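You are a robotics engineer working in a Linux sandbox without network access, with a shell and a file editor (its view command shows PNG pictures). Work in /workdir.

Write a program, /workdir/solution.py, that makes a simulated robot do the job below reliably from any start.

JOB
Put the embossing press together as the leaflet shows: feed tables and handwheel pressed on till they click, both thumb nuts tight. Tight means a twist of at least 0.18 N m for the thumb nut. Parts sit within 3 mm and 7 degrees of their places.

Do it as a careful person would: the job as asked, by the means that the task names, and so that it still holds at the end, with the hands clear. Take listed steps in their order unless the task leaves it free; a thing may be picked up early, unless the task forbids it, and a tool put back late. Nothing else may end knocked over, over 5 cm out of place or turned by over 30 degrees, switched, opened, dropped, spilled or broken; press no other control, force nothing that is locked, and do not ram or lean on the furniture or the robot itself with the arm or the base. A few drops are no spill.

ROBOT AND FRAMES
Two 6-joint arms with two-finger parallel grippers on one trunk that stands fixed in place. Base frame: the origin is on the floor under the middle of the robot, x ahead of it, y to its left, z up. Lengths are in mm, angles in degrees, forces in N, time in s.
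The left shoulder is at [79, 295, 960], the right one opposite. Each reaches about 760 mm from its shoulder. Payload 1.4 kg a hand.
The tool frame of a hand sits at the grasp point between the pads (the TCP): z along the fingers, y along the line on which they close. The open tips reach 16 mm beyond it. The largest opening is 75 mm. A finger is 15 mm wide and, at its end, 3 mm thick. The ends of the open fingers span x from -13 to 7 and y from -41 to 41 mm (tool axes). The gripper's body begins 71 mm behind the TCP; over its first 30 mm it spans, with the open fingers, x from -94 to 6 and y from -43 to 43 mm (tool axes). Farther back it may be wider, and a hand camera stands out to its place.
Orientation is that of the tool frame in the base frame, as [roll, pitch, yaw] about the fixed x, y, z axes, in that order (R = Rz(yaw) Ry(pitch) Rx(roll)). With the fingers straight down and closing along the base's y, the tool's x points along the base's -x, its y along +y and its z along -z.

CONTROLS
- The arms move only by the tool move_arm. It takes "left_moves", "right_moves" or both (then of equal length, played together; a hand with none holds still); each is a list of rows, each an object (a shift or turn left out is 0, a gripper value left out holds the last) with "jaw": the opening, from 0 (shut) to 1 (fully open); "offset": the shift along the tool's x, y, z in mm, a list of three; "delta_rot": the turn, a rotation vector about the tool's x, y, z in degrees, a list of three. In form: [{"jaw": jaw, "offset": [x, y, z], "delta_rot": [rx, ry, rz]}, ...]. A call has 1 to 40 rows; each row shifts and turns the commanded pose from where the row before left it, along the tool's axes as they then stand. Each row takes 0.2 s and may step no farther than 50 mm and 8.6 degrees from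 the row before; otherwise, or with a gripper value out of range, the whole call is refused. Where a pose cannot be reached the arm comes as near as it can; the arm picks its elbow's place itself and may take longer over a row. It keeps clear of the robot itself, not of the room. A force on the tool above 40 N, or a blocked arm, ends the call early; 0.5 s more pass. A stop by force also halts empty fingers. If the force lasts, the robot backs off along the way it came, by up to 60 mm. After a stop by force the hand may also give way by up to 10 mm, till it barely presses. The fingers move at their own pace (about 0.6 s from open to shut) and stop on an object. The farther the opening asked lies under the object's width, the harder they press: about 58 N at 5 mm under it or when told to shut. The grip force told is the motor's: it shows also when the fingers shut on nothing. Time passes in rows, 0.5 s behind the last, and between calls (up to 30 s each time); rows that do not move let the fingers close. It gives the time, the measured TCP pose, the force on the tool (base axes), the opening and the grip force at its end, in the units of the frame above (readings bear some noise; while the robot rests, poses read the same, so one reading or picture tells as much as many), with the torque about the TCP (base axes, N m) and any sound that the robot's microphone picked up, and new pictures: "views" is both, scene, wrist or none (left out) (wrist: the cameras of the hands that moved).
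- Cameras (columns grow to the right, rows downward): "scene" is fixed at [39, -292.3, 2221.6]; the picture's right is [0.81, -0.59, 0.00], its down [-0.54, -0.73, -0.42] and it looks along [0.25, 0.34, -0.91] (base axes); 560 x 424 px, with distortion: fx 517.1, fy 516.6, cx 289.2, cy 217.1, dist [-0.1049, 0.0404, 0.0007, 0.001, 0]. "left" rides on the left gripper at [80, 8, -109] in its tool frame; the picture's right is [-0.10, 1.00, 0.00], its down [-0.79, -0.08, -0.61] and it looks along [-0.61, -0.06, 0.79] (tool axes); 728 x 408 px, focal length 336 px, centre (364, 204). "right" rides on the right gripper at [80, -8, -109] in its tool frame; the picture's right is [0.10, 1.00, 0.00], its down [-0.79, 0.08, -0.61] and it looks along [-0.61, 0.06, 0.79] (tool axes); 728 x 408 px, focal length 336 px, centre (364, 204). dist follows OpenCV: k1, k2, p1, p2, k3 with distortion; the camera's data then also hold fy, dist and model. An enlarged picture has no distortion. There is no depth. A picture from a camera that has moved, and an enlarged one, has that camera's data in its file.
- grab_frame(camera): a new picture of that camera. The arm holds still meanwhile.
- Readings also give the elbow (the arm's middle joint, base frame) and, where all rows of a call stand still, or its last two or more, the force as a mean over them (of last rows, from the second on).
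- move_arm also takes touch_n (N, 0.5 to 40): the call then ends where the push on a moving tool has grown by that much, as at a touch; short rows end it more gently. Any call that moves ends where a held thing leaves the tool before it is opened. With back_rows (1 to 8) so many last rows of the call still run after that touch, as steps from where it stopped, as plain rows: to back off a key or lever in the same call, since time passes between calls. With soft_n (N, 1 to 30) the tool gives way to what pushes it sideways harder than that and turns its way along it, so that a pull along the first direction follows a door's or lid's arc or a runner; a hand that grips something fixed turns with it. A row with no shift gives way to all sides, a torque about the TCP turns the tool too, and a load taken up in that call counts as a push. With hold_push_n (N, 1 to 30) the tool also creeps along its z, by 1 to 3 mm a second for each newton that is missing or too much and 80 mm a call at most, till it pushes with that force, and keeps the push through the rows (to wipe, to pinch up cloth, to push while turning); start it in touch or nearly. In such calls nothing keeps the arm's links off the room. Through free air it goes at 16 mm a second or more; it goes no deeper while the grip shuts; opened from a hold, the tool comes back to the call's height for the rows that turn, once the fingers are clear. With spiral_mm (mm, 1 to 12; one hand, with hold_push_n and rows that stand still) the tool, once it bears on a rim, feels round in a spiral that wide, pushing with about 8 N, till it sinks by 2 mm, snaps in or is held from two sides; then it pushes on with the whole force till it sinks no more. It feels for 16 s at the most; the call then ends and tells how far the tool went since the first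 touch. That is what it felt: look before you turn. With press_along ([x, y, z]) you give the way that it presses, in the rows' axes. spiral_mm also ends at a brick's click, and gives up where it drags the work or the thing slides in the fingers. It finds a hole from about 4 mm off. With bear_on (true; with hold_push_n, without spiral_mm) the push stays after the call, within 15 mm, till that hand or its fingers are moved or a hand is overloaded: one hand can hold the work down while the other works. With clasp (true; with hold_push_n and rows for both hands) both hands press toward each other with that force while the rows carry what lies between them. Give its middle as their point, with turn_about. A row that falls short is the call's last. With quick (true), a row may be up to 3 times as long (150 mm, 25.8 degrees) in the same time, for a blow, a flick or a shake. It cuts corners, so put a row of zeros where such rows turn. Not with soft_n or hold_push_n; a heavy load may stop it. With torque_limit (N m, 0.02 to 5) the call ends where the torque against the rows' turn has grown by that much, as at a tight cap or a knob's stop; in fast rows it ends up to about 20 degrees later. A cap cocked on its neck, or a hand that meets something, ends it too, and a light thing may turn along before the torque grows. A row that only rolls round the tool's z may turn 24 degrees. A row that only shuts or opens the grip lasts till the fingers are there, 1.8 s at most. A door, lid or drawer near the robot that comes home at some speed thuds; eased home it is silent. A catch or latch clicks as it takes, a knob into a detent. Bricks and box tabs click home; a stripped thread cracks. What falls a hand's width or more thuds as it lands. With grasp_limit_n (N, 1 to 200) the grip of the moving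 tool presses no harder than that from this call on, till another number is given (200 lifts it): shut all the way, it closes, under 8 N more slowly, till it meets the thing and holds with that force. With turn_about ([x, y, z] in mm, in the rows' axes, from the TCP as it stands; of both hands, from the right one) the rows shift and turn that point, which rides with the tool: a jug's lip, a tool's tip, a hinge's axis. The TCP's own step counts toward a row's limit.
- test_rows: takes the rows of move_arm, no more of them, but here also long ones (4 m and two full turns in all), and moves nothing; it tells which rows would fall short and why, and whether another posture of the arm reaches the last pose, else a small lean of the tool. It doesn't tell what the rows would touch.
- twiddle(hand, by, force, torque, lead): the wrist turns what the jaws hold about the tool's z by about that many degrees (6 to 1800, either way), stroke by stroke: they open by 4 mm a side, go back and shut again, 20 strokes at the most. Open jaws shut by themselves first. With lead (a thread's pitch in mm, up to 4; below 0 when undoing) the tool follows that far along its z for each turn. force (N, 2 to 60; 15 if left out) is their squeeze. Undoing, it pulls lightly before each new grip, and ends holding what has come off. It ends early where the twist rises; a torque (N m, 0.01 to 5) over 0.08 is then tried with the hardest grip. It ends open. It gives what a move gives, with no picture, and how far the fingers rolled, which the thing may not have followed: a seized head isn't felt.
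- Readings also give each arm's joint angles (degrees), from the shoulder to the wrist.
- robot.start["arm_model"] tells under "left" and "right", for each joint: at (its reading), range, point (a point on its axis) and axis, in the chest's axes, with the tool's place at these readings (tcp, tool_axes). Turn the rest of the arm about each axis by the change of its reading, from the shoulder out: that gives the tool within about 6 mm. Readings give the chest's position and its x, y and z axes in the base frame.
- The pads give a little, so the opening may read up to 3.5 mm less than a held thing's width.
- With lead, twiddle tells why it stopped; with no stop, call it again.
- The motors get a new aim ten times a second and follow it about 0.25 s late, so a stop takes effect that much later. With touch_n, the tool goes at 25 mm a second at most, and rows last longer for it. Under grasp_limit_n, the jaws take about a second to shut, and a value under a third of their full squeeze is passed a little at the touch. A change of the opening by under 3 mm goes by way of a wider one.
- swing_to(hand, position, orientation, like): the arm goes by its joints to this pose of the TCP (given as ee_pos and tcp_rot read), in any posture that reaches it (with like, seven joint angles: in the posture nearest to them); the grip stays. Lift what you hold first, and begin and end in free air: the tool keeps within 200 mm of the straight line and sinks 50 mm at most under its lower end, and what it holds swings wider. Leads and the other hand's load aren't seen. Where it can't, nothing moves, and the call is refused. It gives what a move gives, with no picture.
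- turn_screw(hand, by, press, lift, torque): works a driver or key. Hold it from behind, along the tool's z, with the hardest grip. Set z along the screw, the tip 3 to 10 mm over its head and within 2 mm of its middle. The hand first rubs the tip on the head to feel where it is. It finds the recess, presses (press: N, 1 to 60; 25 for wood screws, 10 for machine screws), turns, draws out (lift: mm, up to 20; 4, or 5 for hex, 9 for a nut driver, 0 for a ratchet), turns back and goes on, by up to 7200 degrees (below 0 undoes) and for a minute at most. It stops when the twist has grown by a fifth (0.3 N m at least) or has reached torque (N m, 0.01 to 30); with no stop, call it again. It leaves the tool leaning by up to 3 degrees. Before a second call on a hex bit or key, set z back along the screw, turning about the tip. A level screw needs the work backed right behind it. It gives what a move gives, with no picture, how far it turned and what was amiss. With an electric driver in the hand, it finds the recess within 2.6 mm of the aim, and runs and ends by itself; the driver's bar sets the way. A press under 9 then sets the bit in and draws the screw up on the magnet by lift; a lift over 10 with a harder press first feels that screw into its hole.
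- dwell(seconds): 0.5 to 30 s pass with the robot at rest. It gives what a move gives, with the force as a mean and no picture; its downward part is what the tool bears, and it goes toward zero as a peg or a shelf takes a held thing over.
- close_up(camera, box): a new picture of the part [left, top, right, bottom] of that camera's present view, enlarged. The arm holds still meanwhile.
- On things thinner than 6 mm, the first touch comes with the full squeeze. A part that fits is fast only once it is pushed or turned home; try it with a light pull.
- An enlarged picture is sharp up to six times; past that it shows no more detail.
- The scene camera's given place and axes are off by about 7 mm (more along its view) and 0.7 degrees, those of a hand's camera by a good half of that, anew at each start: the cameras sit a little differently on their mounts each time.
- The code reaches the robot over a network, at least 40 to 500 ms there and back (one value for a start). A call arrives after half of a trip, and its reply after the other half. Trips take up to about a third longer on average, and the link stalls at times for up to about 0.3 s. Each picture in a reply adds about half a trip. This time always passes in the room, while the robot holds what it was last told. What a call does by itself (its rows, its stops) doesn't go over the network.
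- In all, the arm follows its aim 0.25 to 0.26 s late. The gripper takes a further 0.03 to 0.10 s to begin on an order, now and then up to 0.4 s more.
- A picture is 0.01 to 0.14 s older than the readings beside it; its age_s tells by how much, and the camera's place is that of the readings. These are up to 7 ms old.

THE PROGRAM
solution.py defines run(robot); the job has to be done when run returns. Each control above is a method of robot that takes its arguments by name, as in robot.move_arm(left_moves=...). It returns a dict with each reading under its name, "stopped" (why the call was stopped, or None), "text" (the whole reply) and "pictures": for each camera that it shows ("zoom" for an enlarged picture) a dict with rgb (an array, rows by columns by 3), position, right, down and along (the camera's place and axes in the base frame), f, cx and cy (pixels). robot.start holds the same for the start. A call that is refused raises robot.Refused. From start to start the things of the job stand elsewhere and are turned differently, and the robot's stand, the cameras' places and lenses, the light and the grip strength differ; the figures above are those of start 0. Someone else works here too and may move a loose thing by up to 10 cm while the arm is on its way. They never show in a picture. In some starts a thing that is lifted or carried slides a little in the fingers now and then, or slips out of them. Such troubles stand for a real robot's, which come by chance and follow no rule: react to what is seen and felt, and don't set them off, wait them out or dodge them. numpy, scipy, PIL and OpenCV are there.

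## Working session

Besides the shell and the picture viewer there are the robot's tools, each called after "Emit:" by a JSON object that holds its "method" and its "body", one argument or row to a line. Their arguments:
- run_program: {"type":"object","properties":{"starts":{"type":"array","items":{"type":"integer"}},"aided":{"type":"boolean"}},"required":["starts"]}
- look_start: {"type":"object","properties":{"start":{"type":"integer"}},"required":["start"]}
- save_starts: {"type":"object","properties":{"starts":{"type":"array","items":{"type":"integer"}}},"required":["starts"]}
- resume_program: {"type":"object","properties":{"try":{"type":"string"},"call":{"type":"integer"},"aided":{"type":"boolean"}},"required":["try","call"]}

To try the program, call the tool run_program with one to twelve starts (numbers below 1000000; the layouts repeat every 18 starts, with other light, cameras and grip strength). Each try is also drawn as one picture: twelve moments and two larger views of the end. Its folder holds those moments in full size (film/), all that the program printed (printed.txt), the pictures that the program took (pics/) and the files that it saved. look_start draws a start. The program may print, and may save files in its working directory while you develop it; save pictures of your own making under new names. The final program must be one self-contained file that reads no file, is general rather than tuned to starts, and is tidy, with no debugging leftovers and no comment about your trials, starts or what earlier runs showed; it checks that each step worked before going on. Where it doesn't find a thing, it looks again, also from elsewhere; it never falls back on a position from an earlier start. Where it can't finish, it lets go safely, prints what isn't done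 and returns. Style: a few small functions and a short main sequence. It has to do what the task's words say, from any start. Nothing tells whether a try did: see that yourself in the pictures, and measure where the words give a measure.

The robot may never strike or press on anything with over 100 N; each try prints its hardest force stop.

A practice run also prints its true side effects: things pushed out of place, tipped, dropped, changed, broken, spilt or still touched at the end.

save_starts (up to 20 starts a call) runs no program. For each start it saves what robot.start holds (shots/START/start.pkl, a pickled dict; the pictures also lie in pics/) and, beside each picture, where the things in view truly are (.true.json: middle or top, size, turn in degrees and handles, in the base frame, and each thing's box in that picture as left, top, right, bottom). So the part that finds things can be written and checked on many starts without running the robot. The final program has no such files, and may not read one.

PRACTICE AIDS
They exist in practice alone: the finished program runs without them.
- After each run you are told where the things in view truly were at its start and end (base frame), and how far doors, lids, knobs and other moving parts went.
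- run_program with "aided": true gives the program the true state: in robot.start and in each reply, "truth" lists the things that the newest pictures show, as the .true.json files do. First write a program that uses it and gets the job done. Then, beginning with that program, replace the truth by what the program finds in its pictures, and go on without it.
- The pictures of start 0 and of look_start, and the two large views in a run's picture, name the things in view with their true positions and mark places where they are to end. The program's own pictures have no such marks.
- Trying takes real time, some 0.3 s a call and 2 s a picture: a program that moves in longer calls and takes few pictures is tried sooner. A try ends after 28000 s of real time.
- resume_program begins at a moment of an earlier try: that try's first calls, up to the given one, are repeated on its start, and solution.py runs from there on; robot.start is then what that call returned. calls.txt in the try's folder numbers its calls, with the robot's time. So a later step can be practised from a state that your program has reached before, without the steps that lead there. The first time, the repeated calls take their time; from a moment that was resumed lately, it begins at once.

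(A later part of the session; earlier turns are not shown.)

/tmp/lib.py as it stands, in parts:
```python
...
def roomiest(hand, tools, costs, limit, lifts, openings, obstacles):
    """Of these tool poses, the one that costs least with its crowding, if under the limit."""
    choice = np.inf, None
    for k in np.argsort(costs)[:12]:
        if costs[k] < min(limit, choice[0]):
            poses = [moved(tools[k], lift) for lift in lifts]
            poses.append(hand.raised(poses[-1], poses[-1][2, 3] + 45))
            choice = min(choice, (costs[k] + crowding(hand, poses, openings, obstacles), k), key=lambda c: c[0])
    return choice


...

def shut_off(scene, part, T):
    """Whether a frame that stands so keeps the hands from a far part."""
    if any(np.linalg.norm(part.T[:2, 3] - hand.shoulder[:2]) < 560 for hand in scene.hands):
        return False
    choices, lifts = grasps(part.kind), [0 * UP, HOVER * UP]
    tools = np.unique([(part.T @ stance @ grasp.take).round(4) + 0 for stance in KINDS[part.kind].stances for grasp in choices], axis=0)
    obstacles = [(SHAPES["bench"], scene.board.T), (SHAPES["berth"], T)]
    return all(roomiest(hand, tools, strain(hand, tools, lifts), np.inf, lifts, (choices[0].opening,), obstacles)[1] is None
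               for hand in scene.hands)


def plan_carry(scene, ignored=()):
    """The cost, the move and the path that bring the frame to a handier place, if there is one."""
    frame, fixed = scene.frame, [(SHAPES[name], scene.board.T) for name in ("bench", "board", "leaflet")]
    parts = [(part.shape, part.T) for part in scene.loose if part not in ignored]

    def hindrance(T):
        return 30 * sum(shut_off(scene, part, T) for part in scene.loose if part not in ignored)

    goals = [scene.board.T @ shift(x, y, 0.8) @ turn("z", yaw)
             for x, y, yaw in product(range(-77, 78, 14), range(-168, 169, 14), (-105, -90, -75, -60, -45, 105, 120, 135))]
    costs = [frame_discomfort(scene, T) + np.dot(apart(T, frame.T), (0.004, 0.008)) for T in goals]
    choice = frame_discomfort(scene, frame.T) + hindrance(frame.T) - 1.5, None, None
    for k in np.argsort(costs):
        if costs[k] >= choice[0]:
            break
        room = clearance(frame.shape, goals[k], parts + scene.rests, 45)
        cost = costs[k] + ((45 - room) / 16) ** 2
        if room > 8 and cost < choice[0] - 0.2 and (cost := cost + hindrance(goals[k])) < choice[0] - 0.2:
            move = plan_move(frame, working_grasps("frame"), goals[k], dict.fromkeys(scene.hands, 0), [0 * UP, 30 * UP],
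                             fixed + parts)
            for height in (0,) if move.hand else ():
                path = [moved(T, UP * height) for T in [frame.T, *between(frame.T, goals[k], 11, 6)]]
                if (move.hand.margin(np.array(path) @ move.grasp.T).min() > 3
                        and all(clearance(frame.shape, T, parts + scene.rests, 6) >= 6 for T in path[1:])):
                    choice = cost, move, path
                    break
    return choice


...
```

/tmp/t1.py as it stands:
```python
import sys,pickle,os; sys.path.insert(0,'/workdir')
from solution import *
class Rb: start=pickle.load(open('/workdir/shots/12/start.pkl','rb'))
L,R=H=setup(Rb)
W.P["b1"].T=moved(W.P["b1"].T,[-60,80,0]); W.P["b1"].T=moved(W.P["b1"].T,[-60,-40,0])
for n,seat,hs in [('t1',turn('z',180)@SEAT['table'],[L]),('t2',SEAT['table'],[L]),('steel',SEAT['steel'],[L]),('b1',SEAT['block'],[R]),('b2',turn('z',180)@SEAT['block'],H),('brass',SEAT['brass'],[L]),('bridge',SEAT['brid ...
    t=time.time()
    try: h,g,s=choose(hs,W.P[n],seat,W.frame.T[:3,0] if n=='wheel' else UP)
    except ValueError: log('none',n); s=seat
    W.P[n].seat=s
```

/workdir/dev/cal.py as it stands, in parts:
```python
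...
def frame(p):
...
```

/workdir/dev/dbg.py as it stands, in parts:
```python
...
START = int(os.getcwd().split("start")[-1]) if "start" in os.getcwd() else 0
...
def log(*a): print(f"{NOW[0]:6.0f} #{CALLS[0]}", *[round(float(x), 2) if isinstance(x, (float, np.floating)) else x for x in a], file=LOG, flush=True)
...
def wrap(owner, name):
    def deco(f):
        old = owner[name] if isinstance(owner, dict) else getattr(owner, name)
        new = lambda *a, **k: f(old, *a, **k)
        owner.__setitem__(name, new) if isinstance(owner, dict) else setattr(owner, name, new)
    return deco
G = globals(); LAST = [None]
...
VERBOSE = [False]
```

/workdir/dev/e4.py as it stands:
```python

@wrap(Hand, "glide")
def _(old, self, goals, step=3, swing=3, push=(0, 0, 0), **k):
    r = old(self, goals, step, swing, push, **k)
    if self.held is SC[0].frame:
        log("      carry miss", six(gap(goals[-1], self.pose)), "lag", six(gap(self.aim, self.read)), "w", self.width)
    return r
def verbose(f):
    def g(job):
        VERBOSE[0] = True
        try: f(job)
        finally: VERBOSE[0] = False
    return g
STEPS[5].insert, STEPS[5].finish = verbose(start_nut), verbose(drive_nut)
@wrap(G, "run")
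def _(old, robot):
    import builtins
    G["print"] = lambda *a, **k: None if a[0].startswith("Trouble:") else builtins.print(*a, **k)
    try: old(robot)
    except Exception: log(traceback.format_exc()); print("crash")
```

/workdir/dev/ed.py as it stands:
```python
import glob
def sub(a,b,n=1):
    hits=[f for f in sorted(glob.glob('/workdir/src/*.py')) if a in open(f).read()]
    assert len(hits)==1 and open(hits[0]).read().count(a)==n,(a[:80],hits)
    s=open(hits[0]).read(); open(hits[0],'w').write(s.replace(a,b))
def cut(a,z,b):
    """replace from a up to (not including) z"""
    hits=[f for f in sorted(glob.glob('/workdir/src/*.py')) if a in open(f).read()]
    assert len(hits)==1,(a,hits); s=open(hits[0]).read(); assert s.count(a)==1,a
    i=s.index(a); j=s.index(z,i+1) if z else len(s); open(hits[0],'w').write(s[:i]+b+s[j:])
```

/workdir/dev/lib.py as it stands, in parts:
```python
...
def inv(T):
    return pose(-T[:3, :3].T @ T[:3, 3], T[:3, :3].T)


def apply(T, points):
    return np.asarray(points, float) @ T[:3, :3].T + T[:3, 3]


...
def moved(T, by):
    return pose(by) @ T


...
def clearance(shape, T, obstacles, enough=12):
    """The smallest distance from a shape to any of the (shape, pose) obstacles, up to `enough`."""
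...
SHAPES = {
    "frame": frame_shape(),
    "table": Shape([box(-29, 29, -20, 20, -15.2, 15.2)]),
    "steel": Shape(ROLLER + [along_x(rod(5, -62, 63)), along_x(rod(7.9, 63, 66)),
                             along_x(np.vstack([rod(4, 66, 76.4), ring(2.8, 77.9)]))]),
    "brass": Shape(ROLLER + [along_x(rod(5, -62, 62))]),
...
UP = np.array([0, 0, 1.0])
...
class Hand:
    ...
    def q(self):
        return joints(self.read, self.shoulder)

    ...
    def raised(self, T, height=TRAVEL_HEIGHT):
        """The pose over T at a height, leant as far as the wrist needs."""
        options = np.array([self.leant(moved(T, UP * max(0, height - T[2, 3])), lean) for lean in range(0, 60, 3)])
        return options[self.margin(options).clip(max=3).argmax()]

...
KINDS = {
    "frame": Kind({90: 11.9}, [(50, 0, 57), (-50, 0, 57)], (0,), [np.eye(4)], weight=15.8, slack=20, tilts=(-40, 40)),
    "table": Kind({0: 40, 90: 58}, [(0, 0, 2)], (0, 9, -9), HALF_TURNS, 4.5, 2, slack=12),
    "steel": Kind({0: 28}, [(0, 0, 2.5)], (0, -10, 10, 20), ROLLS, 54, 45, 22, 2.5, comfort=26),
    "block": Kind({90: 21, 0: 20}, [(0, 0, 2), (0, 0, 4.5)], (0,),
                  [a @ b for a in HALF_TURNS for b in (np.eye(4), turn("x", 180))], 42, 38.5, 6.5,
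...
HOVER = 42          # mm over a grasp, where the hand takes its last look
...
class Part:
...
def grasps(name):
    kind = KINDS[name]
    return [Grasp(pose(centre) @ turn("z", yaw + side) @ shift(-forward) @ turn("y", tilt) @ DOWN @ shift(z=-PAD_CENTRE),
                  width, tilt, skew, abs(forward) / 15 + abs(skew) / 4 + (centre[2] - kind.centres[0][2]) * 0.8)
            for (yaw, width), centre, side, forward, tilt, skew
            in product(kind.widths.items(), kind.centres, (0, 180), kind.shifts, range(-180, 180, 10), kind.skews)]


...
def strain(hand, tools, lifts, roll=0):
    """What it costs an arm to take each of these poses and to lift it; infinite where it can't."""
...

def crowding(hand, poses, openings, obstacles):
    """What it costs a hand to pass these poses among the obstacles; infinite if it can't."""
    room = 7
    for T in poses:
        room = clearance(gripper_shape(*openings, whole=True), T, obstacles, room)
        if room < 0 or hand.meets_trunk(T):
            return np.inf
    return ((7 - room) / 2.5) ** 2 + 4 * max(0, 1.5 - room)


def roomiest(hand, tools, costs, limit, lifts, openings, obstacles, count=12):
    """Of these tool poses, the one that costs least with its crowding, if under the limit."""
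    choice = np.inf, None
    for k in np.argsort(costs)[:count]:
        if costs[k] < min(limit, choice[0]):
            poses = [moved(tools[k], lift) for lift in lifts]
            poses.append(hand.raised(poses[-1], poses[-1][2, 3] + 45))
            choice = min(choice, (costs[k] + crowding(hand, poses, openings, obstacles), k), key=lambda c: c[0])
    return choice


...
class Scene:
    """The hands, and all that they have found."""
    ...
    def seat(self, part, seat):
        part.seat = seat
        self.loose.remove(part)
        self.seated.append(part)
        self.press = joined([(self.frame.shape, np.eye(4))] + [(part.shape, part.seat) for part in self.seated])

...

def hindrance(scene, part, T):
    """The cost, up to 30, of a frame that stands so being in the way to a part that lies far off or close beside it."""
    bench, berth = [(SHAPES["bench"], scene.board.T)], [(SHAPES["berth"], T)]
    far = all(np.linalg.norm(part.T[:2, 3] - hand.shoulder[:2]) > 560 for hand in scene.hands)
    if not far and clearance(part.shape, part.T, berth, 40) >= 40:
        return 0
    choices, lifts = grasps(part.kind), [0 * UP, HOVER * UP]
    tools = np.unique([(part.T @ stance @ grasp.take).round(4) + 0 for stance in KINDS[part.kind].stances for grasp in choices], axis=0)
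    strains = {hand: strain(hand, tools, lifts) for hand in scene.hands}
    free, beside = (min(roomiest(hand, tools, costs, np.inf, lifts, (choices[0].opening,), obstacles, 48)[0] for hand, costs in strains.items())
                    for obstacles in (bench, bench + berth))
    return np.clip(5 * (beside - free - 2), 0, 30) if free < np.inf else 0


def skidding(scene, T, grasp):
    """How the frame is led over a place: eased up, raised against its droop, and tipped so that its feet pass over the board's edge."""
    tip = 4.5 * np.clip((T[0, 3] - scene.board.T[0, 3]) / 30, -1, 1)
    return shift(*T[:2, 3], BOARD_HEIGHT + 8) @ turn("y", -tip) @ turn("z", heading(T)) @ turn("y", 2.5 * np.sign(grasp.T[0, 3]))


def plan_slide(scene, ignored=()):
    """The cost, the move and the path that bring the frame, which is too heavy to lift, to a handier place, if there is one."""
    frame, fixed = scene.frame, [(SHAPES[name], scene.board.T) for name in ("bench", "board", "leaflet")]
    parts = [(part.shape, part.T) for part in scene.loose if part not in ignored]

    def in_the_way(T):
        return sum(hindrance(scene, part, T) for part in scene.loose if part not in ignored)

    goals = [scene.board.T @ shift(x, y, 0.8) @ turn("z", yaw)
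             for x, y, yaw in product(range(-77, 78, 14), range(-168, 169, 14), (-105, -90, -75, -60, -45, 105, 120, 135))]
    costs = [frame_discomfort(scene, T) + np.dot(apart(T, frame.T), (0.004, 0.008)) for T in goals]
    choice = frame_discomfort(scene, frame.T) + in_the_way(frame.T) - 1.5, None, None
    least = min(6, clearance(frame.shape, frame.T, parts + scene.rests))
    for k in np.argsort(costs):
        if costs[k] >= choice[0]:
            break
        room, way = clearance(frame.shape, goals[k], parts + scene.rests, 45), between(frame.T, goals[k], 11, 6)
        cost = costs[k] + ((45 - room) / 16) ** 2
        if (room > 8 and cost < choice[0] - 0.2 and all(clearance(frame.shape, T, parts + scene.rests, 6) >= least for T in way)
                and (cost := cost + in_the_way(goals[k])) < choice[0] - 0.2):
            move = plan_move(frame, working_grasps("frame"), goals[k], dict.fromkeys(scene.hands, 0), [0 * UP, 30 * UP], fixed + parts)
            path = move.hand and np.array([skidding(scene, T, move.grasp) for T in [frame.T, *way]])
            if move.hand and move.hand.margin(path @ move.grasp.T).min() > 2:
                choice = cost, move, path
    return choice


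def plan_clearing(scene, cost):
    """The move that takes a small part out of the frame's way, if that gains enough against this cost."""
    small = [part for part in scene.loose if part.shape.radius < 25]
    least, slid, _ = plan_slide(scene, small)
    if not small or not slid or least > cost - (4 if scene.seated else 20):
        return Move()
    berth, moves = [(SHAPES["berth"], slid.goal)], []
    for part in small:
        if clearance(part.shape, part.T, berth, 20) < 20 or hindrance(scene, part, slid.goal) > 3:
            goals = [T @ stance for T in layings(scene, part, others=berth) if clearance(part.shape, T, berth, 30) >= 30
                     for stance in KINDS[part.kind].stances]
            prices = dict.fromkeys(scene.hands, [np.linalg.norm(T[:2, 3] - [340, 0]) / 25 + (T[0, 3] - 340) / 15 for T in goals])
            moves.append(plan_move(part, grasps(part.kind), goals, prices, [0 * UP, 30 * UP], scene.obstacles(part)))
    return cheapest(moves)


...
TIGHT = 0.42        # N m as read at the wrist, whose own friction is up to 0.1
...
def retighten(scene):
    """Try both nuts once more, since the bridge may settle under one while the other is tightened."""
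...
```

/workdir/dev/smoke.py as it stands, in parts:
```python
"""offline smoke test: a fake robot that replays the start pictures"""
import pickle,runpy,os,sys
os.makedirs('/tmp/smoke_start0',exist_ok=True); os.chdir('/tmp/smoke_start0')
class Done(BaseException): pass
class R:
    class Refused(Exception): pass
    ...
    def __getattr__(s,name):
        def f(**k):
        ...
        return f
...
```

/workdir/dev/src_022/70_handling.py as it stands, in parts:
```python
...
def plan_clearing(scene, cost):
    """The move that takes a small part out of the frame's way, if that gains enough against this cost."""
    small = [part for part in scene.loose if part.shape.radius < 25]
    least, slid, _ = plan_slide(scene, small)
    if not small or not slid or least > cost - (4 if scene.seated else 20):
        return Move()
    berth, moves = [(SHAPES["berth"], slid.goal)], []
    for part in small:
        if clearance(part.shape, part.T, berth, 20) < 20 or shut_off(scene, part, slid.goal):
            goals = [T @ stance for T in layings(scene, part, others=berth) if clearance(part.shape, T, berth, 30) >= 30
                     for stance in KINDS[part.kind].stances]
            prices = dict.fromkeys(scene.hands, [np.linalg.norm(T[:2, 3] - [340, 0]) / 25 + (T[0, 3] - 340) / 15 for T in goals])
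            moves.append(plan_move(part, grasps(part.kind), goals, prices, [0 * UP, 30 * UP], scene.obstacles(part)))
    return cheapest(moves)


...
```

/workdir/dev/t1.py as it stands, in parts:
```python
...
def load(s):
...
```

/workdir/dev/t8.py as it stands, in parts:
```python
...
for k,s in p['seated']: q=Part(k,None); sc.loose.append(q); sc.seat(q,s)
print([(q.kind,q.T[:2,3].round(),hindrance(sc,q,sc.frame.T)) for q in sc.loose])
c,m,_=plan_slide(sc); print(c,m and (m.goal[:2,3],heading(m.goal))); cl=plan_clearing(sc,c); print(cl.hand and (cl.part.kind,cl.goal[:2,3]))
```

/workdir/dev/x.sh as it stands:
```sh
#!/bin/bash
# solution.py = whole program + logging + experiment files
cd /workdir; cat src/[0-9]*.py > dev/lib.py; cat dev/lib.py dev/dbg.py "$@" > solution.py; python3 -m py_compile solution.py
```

```bash
cd /workdir/dev && cat > t9.py <<'P'
from t1 import *
import glob
p=pickle.load(open(sorted(glob.glob('/workdir/runs/022_start208/o0[5-7]*_l_steel.pkl'))[0],'rb'))
r,_=load(10); sc=Scene(r); sc.board.T=p['board']; sc.frame.T=p['frame']; sc.loose=[Part(k,T) for k,T,g in p['loose']]
for k,s in p['seated']: q=Part(k,None); sc.loose.append(q); sc.seat(q,s)
part=[q for q in sc.loose if q.kind=='block'][1]
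choices,lifts=grasps(part.kind),[0*UP,HOVER*UP]
tools=np.unique([(part.T@s@g.take).round(4)+0 for s in KINDS[part.kind].stances for g in choices],axis=0)
print(apply(inv(sc.frame.T),part.T[:3,3]),clearance(part.shape,part.T,[(SHAPES['berth'],sc.frame.T)],40))
for h in sc.hands:
    c=strain(h,tools,lifts); 
    for name,ob in (('free',[]),('berth',[(SHAPES['berth'],sc.frame.T)])):
        o=[]
        for n,k in enumerate(np.argsort(c)):
            if c[k]==np.inf: break
            P=[moved(tools[k],l) for l in lifts]; P.append(h.raised(P[-1],P[-1][2,3]+45))
            x=crowding(h,P,(choices[0].opening,),[(SHAPES['bench'],sc.board.T)]+ob)
            if x<np.inf: o.append(f'#{n} {c[k]:.0f}+{x:.0f}')
        print(h.side,name,len(o),o[:14])
P
python3 t9.py; grep learn ../runs/022_start208/log.txt | tail -4
```

```text
[101.7  14.9  -2.3] 11.261765284578429
left free 44 ['#0 0+0', '#1 0+1', '#2 0+7', '#4 0+0', '#5 0+1', '#6 0+12', '#8 0+0', '#9 0+1', '#10 0+11', '#13 0+10', '#14 0+1', '#15 0+0', '#18 0+2', '#19 0+0']
left berth 0 []
right free 39 ['#1 0+10', '#2 0+1', '#3 0+0', '#4 0+0', '#5 0+1', '#6 0+7', '#10 0+2', '#11 0+0', '#12 0+0', '#13 0+1', '#14 0+12', '#16 0+0', '#17 0+1', '#18 0+11']
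right berth 9 ['#21 1+12', '#22 1+1', '#23 1+0', '#25 1+9', '#26 1+1', '#27 1+0', '#39 1+12', '#40 1+1', '#41 1+0']
    19 #13    learn left [-0.  -0.6 -0.5  0.7 -1.7  2. ] board [444.3 136.7 765.6  -3.4   0. ] frame [510.6 104.4 765.8  45.1   3.1]
    31 #18    learn right [ 0.7  0.8  0.2 -2.7  1.6  1.2] board [449.6 122.3 765.6   0.5   0. ] frame [520.6  96.8 766.   48.2   1.6]
    35 #21    learn right [ 0.3  0.4 -0.2 -1.4  2.2  2.5] board [455.1 108.8 765.9  -1.3   0. ] frame [524.7  91.  765.3  46.2   0.9]
    39 #24    learn right [ 0.3  0.3 -0.1 -1.1  2.2  3.3] board [454.6 105.8 765.8  -2.1   0. ] frame [523.6  89.  765.5  45.3   0.8]
```

```bash
cd /workdir && cat > /tmp/p4.py <<'P'
import sys; sys.path.insert(0,'/workdir/dev')
from ed import *
cut('''def hindrance(scene, part, T):''','''def skidding(''','''def shut_off(scene, part, T):
    """Whether a frame that stands so blocks the handiest grasps of a part that lies far off or close beside it."""
    berth = [(SHAPES["berth"], T)]
    far = all(np.linalg.norm(part.T[:2, 3] - hand.shoulder[:2]) > 560 for hand in scene.hands)
    if not far and clearance(part.shape, part.T, berth, 40) >= 40:
        return False
    choices, lifts, obstacles = grasps(part.kind), [0 * UP, HOVER * UP], [(SHAPES["bench"], scene.board.T)] + berth
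    tools = np.unique([(part.T @ stance @ grasp.take).round(4) + 0 for stance in KINDS[part.kind].stances for grasp in choices], axis=0)
    return all(roomiest(hand, tools, strain(hand, tools, lifts), np.inf, lifts, (choices[0].opening,), obstacles)[1] is None
               for hand in scene.hands)


''')
sub('''    def in_the_way(T):
        return sum(hindrance(scene, part, T) for part in scene.loose if part not in ignored)
''','''    def hindrance(T):
        return 30 * sum(shut_off(scene, part, T) for part in scene.loose if part not in ignored)
''')
sub('''+ in_the_way(frame.T) - 1.5''','''+ hindrance(frame.T) - 1.5''')
sub('''cost + in_the_way(goals[k])''','''cost + hindrance(goals[k])''')
sub('''or hindrance(scene, part, slid.goal) > 3:''','''or shut_off(scene, part, slid.goal):''')
sub('''openings, obstacles, count=12):''','''openings, obstacles):''')
sub('''np.argsort(costs)[:count]:
        if costs[k] < min''','''np.argsort(costs)[:12]:
        if costs[k] < min''')
P
python3 /tmp/p4.py && cat src/[0-9]*.py > dev/lib.py && cd dev && sed -i 's/hindrance(sc,q,/shut_off(sc,q,/' t8.py && python3 t8.py; python3 dry.py 10 0 | tail -3; python3 dry.py 4 0.01 3 | tail -12
```

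```text
[('steel', array([450., 289.]), False), ('block', array([307., 156.]), False), ('block', array([307.,  64.]), True), ('bridge', array([ 525., -100.]), False), ('nut', array([ 391., -194.]), False), ('brass', array([523., 288.]), False), ('wheel', array([ 446., -152.]), False), ('nut', array([ 494., -241.]), False)]
1.9950012326417732 (array([372. , -45.3]), np.float64(117.91926586202086))
None
fra> tab tab ste blo blo bra bri nut nut whe The press is put together.
429 [True, True]
fra> tab Trouble: the left arm: force.
tab tab ste blo blo Trouble: the right arm: force.
bra bri nut Trouble: the right arm: force.
nut Trouble: the right arm: force.
whe   (slip) ['descend', 'glide', 'follow']
Trouble: the right arm: the part has slipped out.
Trouble: the wheel has not clicked.
whe The press is put together.
464 [True, True]
```

```bash
cd /workdir && cat > dev/e6.py <<'P'

_drive = drive_nut
@wrap(G, "retighten")
def _(old, scene):
    log("RETIGHTEN"); VERBOSE[0] = True
    try: return old(scene)
    finally: VERBOSE[0] = False; log("RETIGHTENED")
@wrap(G, "press_table")
def _(old, job): log("press table", job.hand.side, job.grasp.tilt, job.grasp.width); old(job)
if START in (227, 233, 234):     # provoke the pop
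    KINDS["steel"].release = 19
    @wrap(G, "let_go")
    def _(old, hand, opening, borne=True): old(hand, opening)
if START in (227, 228, 233):
    @wrap(G, "withdraw")
    def _(old, scene):
        scene.done = [j for j in scene.done if j.part.kind == "nut"][:1]
        for G["TIGHT"] in (0.6, 0.8, 1.0):
            log("STRIP", TIGHT)
            with suppress(Trouble): retighten(scene)
        old(scene)
P
bash dev/x.sh dev/e4.py dev/e6.py && python3 dev/smoke.py
```

```text
smoke ok
```

Emit:
{"method": "run_program", "body": {
  "starts": [226,227,228,229,230,231,232,233,234,236,237,241],
  "aided": true
}}

```text
start 226: the program ran to its end; ended at 1382 s after 678 calls; force stops 0; side effects: none; picture: runs/023_start226/film.png
truly, at the start (base frame, mm): press frame middle [514.0, 89.0, 814.0], turned 47.0 degrees; steel roller middle [451.0, 282.0, 780.0], turned 180.0 degrees; brass roller middle [516.0, 290.0, 780.0], turned 180.0 degrees; bearing block middle [307.0, 150.0, 769.0], turned 62.0 degrees; bearing block middle [311.0, 56.0, 769.0], turned 165.0 degrees; bridge bar middle [520.0, -95.0, 778.0], turned -90.0 degrees; feed table middle [357.0, 343.0, 781.0], turned -57.0 degrees; thumb nut middle [389.0, -192.0, 771.0], turned 68.0 degrees; feed table middle [318.0, 224.0, 779.0], turned -99.0 degrees; thumb nut middle [490.0, -241.0, 768.0], turned -78.0 degrees; handwheel middle [441.0, -145.0, 790.0], turned 180.0 degrees; grey kit board middle [445.0, 100.0, 765.0], turned -90.0 degrees; rest block middle [520.0, -95.0, 773.0], turned -90.0 degrees; tag die middle [612.0, -49.0, 764.0], turned -98.0 degrees; tree die middle [617.0, -103.0, 764.0], turned -84.0 degrees; cutting plate middle [645.0, 281.0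, 761.0], turned -85.0 degrees
truly, at the end (base frame, mm): press frame middle [368.0, -29.0, 814.0], turned -62.0 degrees; steel roller middle [371.0, -35.0, 798.0], turned -152.0 degrees; brass roller middle [367.0, -28.0, 826.0], turned 28.0 degrees; bearing block middle [344.0, 16.0, 812.0], turned 118.0 degrees; bearing block middle [391.0, -73.0, 812.0], turned 119.0 degrees; bridge bar middle [368.0, -29.0, 843.0], turned 118.0 degrees; feed table middle [400.0, -11.0, 796.0], turned -62.0 degrees; thumb nut middle [332.0, 9.0, 861.0], turned -115.0 degrees; feed table middle [335.0, -46.0, 796.0], turned 118.0 degrees; thumb nut middle [403.0, -66.0, 861.0], turned -29.0 degrees; handwheel middle [403.0, -94.0, 798.0], turned -152.0 degrees; press leaflet middle [480.0, 640.0, 893.0], turned -68.0 degrees
The press is put together.

start 227: the program ran to its end; ended at 1531 s after 858 calls; force stops 0; side effects: none; picture: runs/023_start227/film.png
truly, at the start (base frame, mm): press frame middle [389.0, 58.0, 814.0], turned -90.0 degrees; steel roller middle [451.0, 232.0, 780.0], turned 180.0 degrees; brass roller middle [516.0, 240.0, 780.0], turned 180.0 degrees; bearing block middle [542.0, 135.0, 775.0], turned 3.0 degrees; bearing block middle [343.0, -177.0, 775.0], turned 61.0 degrees; bridge bar middle [402.0, -321.0, 770.0], turned 146.0 degrees; feed table middle [377.0, 285.0, 781.0], turned -93.0 degrees; thumb nut middle [387.0, -103.0, 774.0], turned -32.0 degrees; feed table middle [324.0, 186.0, 780.0], turned 43.0 degrees; thumb nut middle [519.0, 61.0, 774.0], turned 18.0 degrees; handwheel middle [441.0, -195.0, 790.0], turned 180.0 degrees; grey kit board middle [445.0, 50.0, 765.0], turned -90.0 degrees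; rest block middle [520.0, -145.0, 773.0], turned -90.0 degrees; cutting plate middle [645.0, 231.0, 761.0], turned -85.0 degrees; tag die middle [612.0, -99.0, 764.0], turned -98.0 degrees; tree die middle [617.0, -153.0, 764.0], turned -84.0 degrees
truly, at the end (base frame, mm): press frame middle [384.0, 31.0, 814.0], turned -77.0 degrees; steel roller middle [386.0, 24.0, 798.0], turned -167.0 degrees; brass roller middle [384.0, 32.0, 826.0], turned -167.0 degrees; bearing block middle [373.0, 80.0, 812.0], turned -77.0 degrees; bearing block middle [395.0, -17.0, 812.0], turned 103.0 degrees; bridge bar middle [385.0, 31.0, 843.0], turned -77.0 degrees; feed table middle [420.0, 39.0, 796.0], turned -77.0 degrees; thumb nut middle [408.0, -15.0, 861.0], turned -26.0 degrees; feed table middle [348.0, 23.0, 796.0], turned -77.0 degrees; thumb nut middle [360.0, 77.0, 861.0], turned 116.0 degrees; handwheel middle [440.0, -195.0, 790.0], turned 180.0 degrees; press leaflet middle [480.0, 590.0, 893.0], turned -68.0 degrees
Not done: thumb nuts, handwheel.

start 228: the program ran to its end; ended at 2125 s after 1104 calls; force stops 0; side effects: none; picture: runs/023_start228/film.png
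truly, at the start (base frame, mm): press frame middle [380.0, 0.0, 814.0], turned -90.0 degrees; steel roller middle [351.0, 182.0, 780.0], turned 180.0 degrees; brass roller middle [416.0, 190.0, 780.0], turned -180.0 degrees; bearing block middle [224.0, -40.0, 770.0], turned -100.0 degrees; bearing block middle [398.0, -98.0, 775.0], turned -174.0 degrees; bridge bar middle [420.0, -195.0, 778.0], turned -90.0 degrees; feed table middle [222.0, 217.0, 780.0], turned -177.0 degrees; thumb nut middle [286.0, -198.0, 774.0], turned 142.0 degrees; feed table middle [262.0, 38.0, 781.0], turned 121.0 degrees; thumb nut middle [226.0, -174.0, 770.0], turned 59.0 degrees; handwheel middle [341.0, -245.0, 790.0], turned 180.0 degrees; grey kit board middle [345.0, 0.0, 765.0], turned -90.0 degrees; rest block middle [420.0, -195.0, 773.0], turned -90.0 degrees; cutting plate middle [545.0, 181.0, 761.0], turned -85.0 degrees; tag die middle [512.0, -149.0, 764.0], turned -98.0 degrees; tree die middle [517.0, -203.0, 764.0], turned -84.0 degrees
truly, at the end (base frame, mm): press frame middle [369.0, 5.0, 814.0], turned -75.0 degrees; steel roller middle [371.0, -2.0, 798.0], turned -165.0 degrees; brass roller middle [370.0, 6.0, 827.0], turned -165.0 degrees; bearing block middle [357.0, 54.0, 812.0], turned -75.0 degrees; bearing block middle [382.0, -43.0, 812.0], turned -75.0 degrees; bridge bar middle [369.0, 6.0, 843.0], turned -75.0 degrees; feed table middle [334.0, -4.0, 796.0], turned -75.0 degrees; thumb nut middle [395.0, -40.0, 861.0], turned -154.0 degrees; feed table middle [405.0, 15.0, 796.0], turned 105.0 degrees; thumb nut middle [344.0, 50.0, 861.0], turned -128.0 degrees; handwheel middle [341.0, -244.0, 790.0], turned 180.0 degrees; press leaflet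 middle [380.0, 540.0, 893.0], turned -68.0 degrees; card blank middle [520.0, -380.0, 760.0], turned -93.0 degrees; rest block middle [419.0, -195.0, 773.0], turned -90.0 degrees; card blank middle [530.0, -470.0, 760.0], turned -83.0 degrees; card blank middle [525.0, -295.0, 760.0], turned -86.0 degrees
Not done: thumb nuts, handwheel.

start 229: the program ran to its end; ended at 1453 s after 721 calls; force stops 0; side effects: none; picture: runs/023_start229/film.png
truly, at the start (base frame, mm): press frame middle [519.0, -1.0, 814.0], turned -69.0 degrees; steel roller middle [451.0, 182.0, 780.0], turned 180.0 degrees; brass roller middle [516.0, 190.0, 780.0], turned 180.0 degrees; bearing block middle [306.0, 51.0, 769.0], turned -28.0 degrees; bearing block middle [359.0, -22.0, 775.0], turned 107.0 degrees; bridge bar middle [520.0, -195.0, 778.0], turned -90.0 degrees; feed table middle [374.0, -81.0, 781.0], turned -100.0 degrees; thumb nut middle [417.0, -188.0, 774.0], turned 12.0 degrees; feed table middle [385.0, 110.0, 781.0], turned -51.0 degrees; thumb nut middle [328.0, -247.0, 771.0], turned 43.0 degrees; handwheel middle [441.0, -245.0, 790.0], turned 180.0 degrees; grey kit board middle [445.0, 0.0, 765.0], turned -90.0 degrees; rest block middle [520.0, -195.0, 773.0], turned -90.0 degrees; tag die middle [612.0, -149.0, 764.0], turned -98.0 degrees; tree die middle [617.0, -203.0, 764.0], turned -84.0 degrees; die tray middle [640.0, -175.0, 765.0], turned -87.0 degrees
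truly, at the end (base frame, mm): press frame middle [387.0, -72.0, 814.0], turned -76.0 degrees; steel roller middle [389.0, -78.0, 798.0], turned -166.0 degrees; brass roller middle [386.0, -71.0, 826.0], turned -166.0 degrees; bridge bar middle [387.0, -72.0, 843.0], turned -76.0 degrees; feed table middle [422.0, -63.0, 796.0], turned -76.0 degrees; feed table middle [351.0, -81.0, 796.0], turned -76.0 degrees; thumb nut middle [412.0, -117.0, 861.0], turned 143.0 degrees; handwheel middle [405.0, -143.0, 798.0], turned 14.0 degrees; press leaflet middle [480.0, 540.0, 893.0], turned -68.0 degrees; rest block middle [519.0, -195.0, 773.0], turned -90.0 degrees
The press is put together.

start 230: the program ran to its end; ended at 1616 s after 868 calls; force stops 0; side effects: none; picture: runs/023_start230/film.png
truly, at the start (base frame, mm): press frame middle [437.0, -38.0, 813.0], turned 166.0 degrees; steel roller middle [351.0, 132.0, 780.0], turned 180.0 degrees; brass roller middle [416.0, 140.0, 780.0], turned 180.0 degrees; bearing block middle [463.0, -160.0, 772.0], turned -8.0 degrees; bearing block middle [286.0, -11.0, 775.0], turned 13.0 degrees; bridge bar middle [237.0, -335.0, 770.0], turned 100.0 degrees; feed table middle [277.0, 185.0, 781.0], turned -93.0 degrees; thumb nut middle [448.0, -319.0, 774.0], turned -51.0 degrees; feed table middle [238.0, -6.0, 781.0], turned 94.0 degrees; thumb nut middle [238.0, -124.0, 774.0], turned -107.0 degrees; handwheel middle [341.0, -295.0, 790.0], turned 180.0 degrees; grey kit board middle [345.0, -50.0, 765.0], turned -90.0 degrees; cutting plate middle [545.0, 131.0, 761.0], turned -85.0 degrees; rest block middle [420.0, -245.0, 773.0], turned -90.0 degrees; card blank middle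 [520.0, -430.0, 760.0], turned -93.0 degrees; card blank middle [530.0, -520.0, 760.0], turned -83.0 degrees
truly, at the end (base frame, mm): press frame middle [391.0, -33.0, 814.0], turned -77.0 degrees; steel roller middle [392.0, -40.0, 798.0], turned 13.0 degrees; brass roller middle [391.0, -32.0, 827.0], turned 13.0 degrees; bearing block middle [380.0, 16.0, 812.0], turned 103.0 degrees; bearing block middle [402.0, -82.0, 812.0], turned -77.0 degrees; bridge bar middle [391.0, -34.0, 843.0], turned -77.0 degrees; feed table middle [355.0, -41.0, 796.0], turned -78.0 degrees; thumb nut middle [415.0, -79.0, 861.0], turned 23.0 degrees; feed table middle [427.0, -25.0, 796.0], turned 103.0 degrees; thumb nut middle [366.0, 13.0, 861.0], turned -74.0 degrees; handwheel middle [407.0, -105.0, 798.0], turned -167.0 degrees; press leaflet middle [380.0, 490.0, 893.0], turned -68.0 degrees; rest block middle [420.0, -245.0, 773.0], turned -90.0 degrees; card blank middle [520.0, -430.0, 760.0], turned -93.0 degrees; card blank middle [525.0, -345.0, 760.0], turned -86.0 degrees; card blank middle [530.0, -520.0, 760.0], turned -83.0 degrees
The press is put together.

start 231: the program ran to its end; ended at 1306 s after 640 calls; force stops 0; side effects: none; picture: runs/023_start231/film.png
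truly, at the start (base frame, mm): press frame middle [528.0, -113.0, 813.0], turned 175.0 degrees; steel roller middle [451.0, 82.0, 780.0], turned 180.0 degrees; brass roller middle [516.0, 90.0, 780.0], turned 180.0 degrees; bearing block middle [399.0, -396.0, 772.0], turned 65.0 degrees; bearing block middle [358.0, -158.0, 775.0], turned -71.0 degrees; bridge bar middle [520.0, -295.0, 778.0], turned -90.0 degrees; feed table middle [327.0, 113.0, 780.0], turned -175.0 degrees; thumb nut middle [328.0, -280.0, 771.0], turned -138.0 degrees; feed table middle [353.0, -60.0, 781.0], turned 141.0 degrees; thumb nut middle [373.0, -339.0, 774.0], turned -96.0 degrees; handwheel middle [441.0, -345.0, 790.0], turned 180.0 degrees; grey kit board middle [445.0, -100.0, 765.0], turned -90.0 degrees; rest block middle [520.0, -295.0, 773.0], turned -90.0 degrees; tag die middle [612.0, -249.0, 764.0], turned -98.0 degrees; tree die middle [617.0, -303.0, 764.0], turned -84.0 degrees; die tray middle [640.0, -275.0, 765.0], turned -87.0 degrees
truly, at the end (base frame, mm): press frame middle [457.0, -125.0, 814.0], turned -61.0 degrees; steel roller middle [461.0, -132.0, 798.0], turned -151.0 degrees; brass roller middle [457.0, -125.0, 827.0], turned 29.0 degrees; bearing block middle [481.0, -169.0, 812.0], turned -61.0 degrees; bearing block middle [433.0, -81.0, 812.0], turned -61.0 degrees; bridge bar middle [456.0, -126.0, 843.0], turned -62.0 degrees; feed table middle [489.0, -107.0, 796.0], turned 118.0 degrees; thumb nut middle [492.0, -162.0, 861.0], turned -49.0 degrees; feed table middle [424.0, -142.0, 796.0], turned 118.0 degrees; thumb nut middle [421.0, -87.0, 861.0], turned 68.0 degrees; handwheel middle [441.0, -345.0, 790.0], turned 180.0 degrees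; press leaflet middle [480.0, 440.0, 893.0], turned -68.0 degrees; rest block middle [519.0, -295.0, 773.0], turned -90.0 degrees; card blank middle [620.0, -480.0, 760.0], turned -93.0 degrees
Not done: thumb nuts, handwheel.

start 232: the program ran to its end; ended at 3283 s after 2071 calls; force stops 0; side effects: none; picture: runs/023_start232/film.png
truly, at the start (base frame, mm): press frame middle [505.0, 60.0, 814.0], turned -52.0 degrees; steel roller middle [551.0, 232.0, 780.0], turned 180.0 degrees; brass roller middle [616.0, 240.0, 780.0], turned 180.0 degrees; bearing block middle [454.0, -179.0, 775.0], turned 173.0 degrees; bearing block middle [619.0, -38.0, 775.0], turned 6.0 degrees; bridge bar middle [620.0, -145.0, 778.0], turned -90.0 degrees; feed table middle [418.0, 291.0, 779.0], turned 83.0 degrees; thumb nut middle [510.0, -84.0, 774.0], turned -32.0 degrees; feed table middle [413.0, 206.0, 775.0], turned -89.0 degrees; thumb nut middle [564.0, -327.0, 768.0], turned -149.0 degrees; handwheel middle [541.0, -195.0, 790.0], turned 180.0 degrees; grey kit board middle [545.0, 50.0, 765.0], turned -90.0 degrees
truly, at the end (base frame, mm): press frame middle [480.0, 98.0, 814.0], turned -105.0 degrees; steel roller middle [479.0, 91.0, 798.0], turned 165.0 degrees; brass roller middle [616.0, 240.0, 780.0], turned 180.0 degrees; bearing block middle [467.0, 50.0, 812.0], turned 75.0 degrees; bearing block middle [493.0, 147.0, 815.0], turned 75.0 degrees; bridge bar middle [620.0, -145.0, 778.0], turned -90.0 degrees; feed table middle [444.0, 108.0, 796.0], turned 75.0 degrees; thumb nut middle [510.0, -84.0, 774.0], turned -32.0 degrees; feed table middle [516.0, 89.0, 796.0], turned -105.0 degrees; thumb nut middle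 [564.0, -327.0, 768.0], turned -149.0 degrees; handwheel middle [541.0, -195.0, 790.0], turned 180.0 degrees; press leaflet middle [580.0, 590.0, 893.0], turned -68.0 degrees
Not done: bearing blocks, brass roller, bridge bar, thumb nuts, handwheel.

start 233: the program ran to its end; ended at 2555 s after 1371 calls; force stops 0; side effects: none; picture: runs/023_start233/film.png
truly, at the start (base frame, mm): press frame middle [430.0, -50.0, 814.0], turned -90.0 degrees; steel roller middle [401.0, 132.0, 780.0], turned 180.0 degrees; brass roller middle [466.0, 140.0, 780.0], turned 180.0 degrees; bearing block middle [494.0, -351.0, 770.0], turned -179.0 degrees; bearing block middle [488.0, 43.0, 775.0], turned -104.0 degrees; bridge bar middle [419.0, -414.0, 770.0], turned 92.0 degrees; feed table middle [311.0, 170.0, 781.0], turned 147.0 degrees; thumb nut middle [276.0, -210.0, 769.0], turned -131.0 degrees; feed table middle [303.0, 19.0, 781.0], turned 141.0 degrees; thumb nut middle [305.0, -369.0, 768.0], turned -156.0 degrees; handwheel middle [391.0, -295.0, 790.0], turned 180.0 degrees; grey kit board middle [395.0, -50.0, 765.0], turned -90.0 degrees; rest block middle [470.0, -245.0, 773.0], turned -90.0 degrees; tag die middle [562.0, -199.0, 764.0], turned -98.0 degrees; tree die middle [567.0, -253.0, 764.0], turned -84.0 degrees; cutting plate middle [595.0, 131.0, 761.0], turned -85.0 degrees
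truly, at the end (base frame, mm): press frame middle [378.0, -53.0, 814.0], turned -77.0 degrees; steel roller middle [376.0, -44.0, 798.0], turned -167.0 degrees; brass roller middle [378.0, -52.0, 827.0], turned -167.0 degrees; bearing block middle [389.0, -102.0, 812.0], turned -77.0 degrees; bearing block middle [366.0, -3.0, 812.0], turned -77.0 degrees; bridge bar middle [419.0, -414.0, 770.0], turned 92.0 degrees; feed table middle [342.0, -61.0, 796.0], turned 103.0 degrees; thumb nut middle [276.0, -209.0, 769.0], turned -131.0 degrees; feed table middle [414.0, -44.0, 796.0], turned 103.0 degrees; thumb nut middle [305.0, -369.0, 768.0], turned -156.0 degrees; handwheel middle [391.0, -295.0, 790.0], turned 180.0 degrees; press leaflet middle [430.0, 490.0, 893.0], turned -68.0 degrees; rest block middle [470.0, -245.0, 773.0], turned -90.0 degrees; card blank middle [570.0, -430.0, 760.0], turned -93.0 degrees; card blank middle [575.0, -345.0, 760.0], turned -86.0 degrees; card blank middle [580.0, -520.0, 760.0], turned -83.0 degrees
Not done: bridge bar, thumb nuts, handwheel.

start 234: the program ran to its end; ended at 1596 s after 913 calls; force stops 0; side effects: none; picture: runs/023_start234/film.png
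truly, at the start (base frame, mm): press frame middle [480.0, 100.0, 814.0], turned -90.0 degrees; steel roller middle [451.0, 282.0, 780.0], turned 180.0 degrees; brass roller middle [516.0, 290.0, 780.0], turned 180.0 degrees; bearing block middle [398.0, -209.0, 769.0], turned 89.0 degrees; bearing block middle [546.0, 13.0, 775.0], turned 162.0 degrees; bridge bar middle [520.0, -95.0, 778.0], turned -90.0 degrees; feed table middle [315.0, 322.0, 779.0], turned 96.0 degrees; thumb nut middle [402.0, -53.0, 774.0], turned -73.0 degrees; feed table middle [375.0, 133.0, 781.0], turned -96.0 degrees; thumb nut middle [517.0, -195.0, 770.0], turned -1.0 degrees; handwheel middle [441.0, -145.0, 790.0], turned 180.0 degrees; grey kit board middle [445.0, 100.0, 765.0], turned -90.0 degrees; cutting plate middle [645.0, 281.0, 761.0], turned -85.0 degrees; card blank middle [630.0, -370.0, 760.0], turned -83.0 degrees; card blank middle [620.0, -280.0, 760.0], turned -93.0 degrees; rest block middle [520.0, -95.0, 773.0], turned -90.0 degrees
truly, at the end (base frame, mm): press frame middle [386.0, 62.0, 814.0], turned -75.0 degrees; steel roller middle [389.0, 55.0, 798.0], turned -165.0 degrees; brass roller middle [386.0, 62.0, 827.0], turned -165.0 degrees; bearing block middle [399.0, 13.0, 812.0], turned 105.0 degrees; bearing block middle [373.0, 111.0, 812.0], turned 105.0 degrees; bridge bar middle [387.0, 62.0, 843.0], turned -75.0 degrees; feed table middle [422.0, 72.0, 796.0], turned 105.0 degrees; thumb nut middle [412.0, 17.0, 861.0], turned 55.0 degrees; feed table middle [351.0, 52.0, 796.0], turned -76.0 degrees; thumb nut middle [360.0, 107.0, 861.0], turned -157.0 degrees; handwheel middle [441.0, -145.0, 790.0], turned 180.0 degrees; press leaflet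 middle [480.0, 640.0, 893.0], turned -68.0 degrees; card blank middle [630.0, -370.0, 760.0], turned -83.0 degrees; grey kit board middle [445.0, 100.0, 765.0], turned -90.0 degrees
Not done: thumb nuts, handwheel.

start 236: the program ran to its end; ended at 1802 s after 800 calls; force stops 0; side effects: none; picture: runs/023_start236/film.png
truly, at the start (base frame, mm): press frame middle [590.0, -46.0, 814.0], turned -112.0 degrees; steel roller middle [551.0, 132.0, 780.0], turned 180.0 degrees; brass roller middle [616.0, 140.0, 780.0], turned 180.0 degrees; bearing block middle [456.0, -292.0, 775.0], turned -98.0 degrees; bearing block middle [465.0, -356.0, 771.0], turned -97.0 degrees; bridge bar middle [589.0, -368.0, 770.0], turned 157.0 degrees; feed table middle [469.0, 210.0, 781.0], turned -162.0 degrees; thumb nut middle [598.0, -177.0, 774.0], turned 55.0 degrees; feed table middle [419.0, -148.0, 779.0], turned 101.0 degrees; thumb nut middle [415.0, 53.0, 768.0], turned -160.0 degrees; handwheel middle [541.0, -295.0, 790.0], turned 180.0 degrees; press leaflet middle [580.0, 490.0, 893.0], turned -68.0 degrees
truly, at the end (base frame, mm): press frame middle [471.0, -77.0, 814.0], turned -77.0 degrees; steel roller middle [472.0, -85.0, 798.0], turned 13.0 degrees; brass roller middle [471.0, -76.0, 826.0], turned -167.0 degrees; bearing block middle [482.0, -126.0, 812.0], turned -77.0 degrees; bearing block middle [459.0, -28.0, 812.0], turned 103.0 degrees; bridge bar middle [471.0, -78.0, 843.0], turned -77.0 degrees; feed table middle [435.0, -86.0, 796.0], turned 103.0 degrees; thumb nut middle [495.0, -123.0, 861.0], turned 108.0 degrees; feed table middle [507.0, -69.0, 796.0], turned 103.0 degrees; thumb nut middle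 [446.0, -32.0, 861.0], turned -132.0 degrees; handwheel middle [487.0, -150.0, 798.0], turned -144.0 degrees; press leaflet middle [580.0, 490.0, 893.0], turned -68.0 degrees
The press is put together.

start 237: the program ran to its end; ended at 1277 s after 709 calls; force stops 0; side effects: none; picture: runs/023_start237/film.png
truly, at the start (base frame, mm): press frame middle [573.0, -43.0, 813.0], turned 3.0 degrees; steel roller middle [501.0, 132.0, 780.0], turned 180.0 degrees; brass roller middle [566.0, 140.0, 780.0], turned 180.0 degrees; bearing block middle [405.0, -380.0, 769.0], turned 170.0 degrees; bearing block middle [552.0, -349.0, 770.0], turned -113.0 degrees; bridge bar middle [570.0, -245.0, 778.0], turned -90.0 degrees; feed table middle [408.0, 102.0, 781.0], turned 43.0 degrees; thumb nut middle [369.0, -318.0, 768.0], turned -130.0 degrees; feed table middle [395.0, -69.0, 781.0], turned 174.0 degrees; thumb nut middle [601.0, -150.0, 774.0], turned 162.0 degrees; handwheel middle [491.0, -295.0, 790.0], turned 180.0 degrees; press leaflet middle [530.0, 490.0, 893.0], turned -68.0 degrees; grey kit board middle [495.0, -50.0, 765.0], turned -90.0 degrees; rest block middle [570.0, -245.0, 773.0], turned -90.0 degrees; tag die middle [662.0, -199.0, 764.0], turned -98.0 degrees; tree die middle [667.0, -253.0, 764.0], turned -84.0 degrees
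truly, at the end (base frame, mm): press frame middle [431.0, -57.0, 814.0], turned -76.0 degrees; steel roller middle [433.0, -64.0, 798.0], turned -165.0 degrees; brass roller middle [431.0, -57.0, 827.0], turned -166.0 degrees; bearing block middle [418.0, -8.0, 812.0], turned -76.0 degrees; bridge bar middle [432.0, -57.0, 843.0], turned -75.0 degrees; feed table middle [395.0, -66.0, 796.0], turned 104.0 degrees; thumb nut middle [456.0, -102.0, 861.0], turned -71.0 degrees; feed table middle [467.0, -48.0, 796.0], turned -76.0 degrees; thumb nut middle [406.0, -12.0, 861.0], turned -155.0 degrees; handwheel middle [450.0, -128.0, 798.0], turned -165.0 degrees; press leaflet middle [530.0, 490.0, 893.0], turned -68.0 degrees; rest block middle [571.0, -245.0, 773.0], turned -101.0 degrees
The press is put together.

start 241: the program ran to its end; ended at 1392 s after 673 calls; force stops 0; side effects: none; picture: runs/023_start241/film.png
truly, at the start (base frame, mm): press frame middle [562.0, 147.0, 812.0], turned -95.0 degrees; steel roller middle [451.0, 282.0, 780.0], turned 180.0 degrees; brass roller middle [516.0, 290.0, 780.0], turned -180.0 degrees; bearing block middle [392.0, 102.0, 775.0], turned 63.0 degrees; bridge bar middle [520.0, -95.0, 778.0], turned -90.0 degrees; feed table middle [324.0, 123.0, 780.0], turned 34.0 degrees; thumb nut middle [326.0, -163.0, 769.0], turned 162.0 degrees; feed table middle [345.0, 246.0, 781.0], turned -129.0 degrees; thumb nut middle [451.0, 176.0, 774.0], turned 86.0 degrees; handwheel middle [441.0, -145.0, 790.0], turned 180.0 degrees; press leaflet middle [480.0, 640.0, 893.0], turned -68.0 degrees; card blank middle [630.0, -370.0, 760.0], turned -83.0 degrees; card blank middle [620.0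, -280.0, 760.0], turned -93.0 degrees
truly, at the end (base frame, mm): press frame middle [384.0, 22.0, 814.0], turned 125.0 degrees; steel roller middle [379.0, 29.0, 798.0], turned 35.0 degrees; brass roller middle [384.0, 23.0, 827.0], turned 35.0 degrees; bearing block middle [356.0, 64.0, 812.0], turned 125.0 degrees; bearing block middle [414.0, -19.0, 812.0], turned -55.0 degrees; bridge bar middle [384.0, 22.0, 843.0], turned -55.0 degrees; feed table middle [354.0, 1.0, 796.0], turned -55.0 degrees; thumb nut middle [424.0, -11.0, 861.0], turned -106.0 degrees; feed table middle [415.0, 44.0, 796.0], turned -55.0 degrees; thumb nut middle [345.0, 56.0, 861.0], turned 130.0 degrees; handwheel middle [341.0, 84.0, 798.0], turned 35.0 degrees; press leaflet middle [480.0, 640.0, 893.0], turned -68.0 degrees; grey kit board middle [445.0, 99.0, 765.0], turned -90.0 degrees
The press is put together.
```

```bash
cd /workdir && bash dev/sum.sh 023
```

```text
226 1381s ?wh ?nu >fr >fr TA TA ST BL BL BR BR NU NU WH
227 1531s >fr TA TA !pop#207 ST BL BL BR BR NU NU [#638 thumb nut does not show on its stud] [#679 thumb nut does not show on its stud] [#719 thumb nut does not show on its stud] [#755 thumb nut does not show on its stud]
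228 2125s ?nu ?br ?wh ?bl >fr >fr >fr >fr >fr >fr >fr >fr >fr TA >ta TA >fr >fr >fr >fr >fr >fr >fr >fr >fr ST BL BL BR BR [#694 nut lies otherwise than it seemed] NU >nu [#815 nut is not where it was] >nu [#834 nut is not where it was] >nu [#853 nut is not where it was] >nu NU [#1013 thumb nut does not show on its stud] [#1032 thumb nut does not show on its stud] [#1048 thumb nut does not show on its stud] [#1064 thumb nut does not show on its stud]
229 1452s ?wh >fr >fr TA TA >bl [#206 block is not where it was] >fr ST BL BL BR BR NU NU [#625 thumb nut does not show on its stud] WH
230 1616s ?bl ?br ?wh ?bl >fr TA TA ST BL >bl BL BR BR NU NU [#754 thumb nut does not show on its stud] WH
231 1306s ?ta ?wh >fr TA TA ST BL >bl BL BR BR NU NU [#588 thumb nut does not show on its stud] [#604 thumb nut does not show on its stud] [#620 thumb nut does not show on its stud] [#636 thumb nut does not show on its stud]
232 3283s ?ta ?nu ?wh ?wh >fr TA TA ST [#262 block is not where it was] ?bl BL >bl [#399 block does not sit right] [#404 no block can be reached] ?bl ?bl ?bl ?bl [#562 no block was found] ?bl ?bl ?bl ?bl ?bl [#722 no block was found] ?bl ?bl [#864 no block was found] ?bl ?bl ?bl ?bl [#1016 no block was found] ?bl ?bl ?bl ?bl ?bl [#1162 no block was found] ?bl ?bl ?bl ?bl [#1313 no block was found] ?bl ?bl ?bl ?bl ?bl [#1481 no block was found] ?bl ?bl ?bl ?bl ?bl ?bl [#1633 no block was found] ?bl ?bl [#1774 no block was found] ?bl [#1913 no block was found] ?bl ?bl ?bl ?bl [#2068 no block was found]
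233 2555s ?br ?bl ?wh TA TA >fr ST BL BL BR [#358 no bridge was found] ?br [#433 no bridge was found] ?br [#498 no bridge was found] ?br [#564 no bridge was found] ?br [#634 no bridge was found] ?br [#699 no bridge was found] ?br [#765 no bridge was found] ?br [#834 no bridge was found] ?br [#899 no bridge was found] ?br [#965 no bridge was found] ?br [#1035 no bridge was found] ?br [#1100 no bridge was found] ?br [#1166 no bridge was found] ?br [#1236 no bridge was found] ?br [#1302 no bridge was found] ?br [#1368 no bridge was found]
234 1596s ?wh ?ta >fr TA [#188 left hand is held up] [#219 left hand is held up] [#239 table is not where it was] TA >fr >fr >fr >fr >fr >fr >fr >fr >fr ST BL BL BR BR NU >nu [#707 nut lies otherwise than it seemed] >nu NU [#856 thumb nut does not show on its stud] [#878 thumb nut does not show on its stud] [#894 thumb nut does not show on its stud] [#909 thumb nut does not show on its stud]
236 1801s ?br ?wh ?wh >fr >fr >fr >fr >fr TA TA >fr ST BL >bl BL BR >br BR NU NU WH
237 1277s ?wh >fr TA TA >fr ST BL >bl [#242 block is not where it was] BL BR BR NU >nu NU WH
241 1392s ?wh ?wh >bl >fr TA TA ST BL BL BR BR NU NU WH
```

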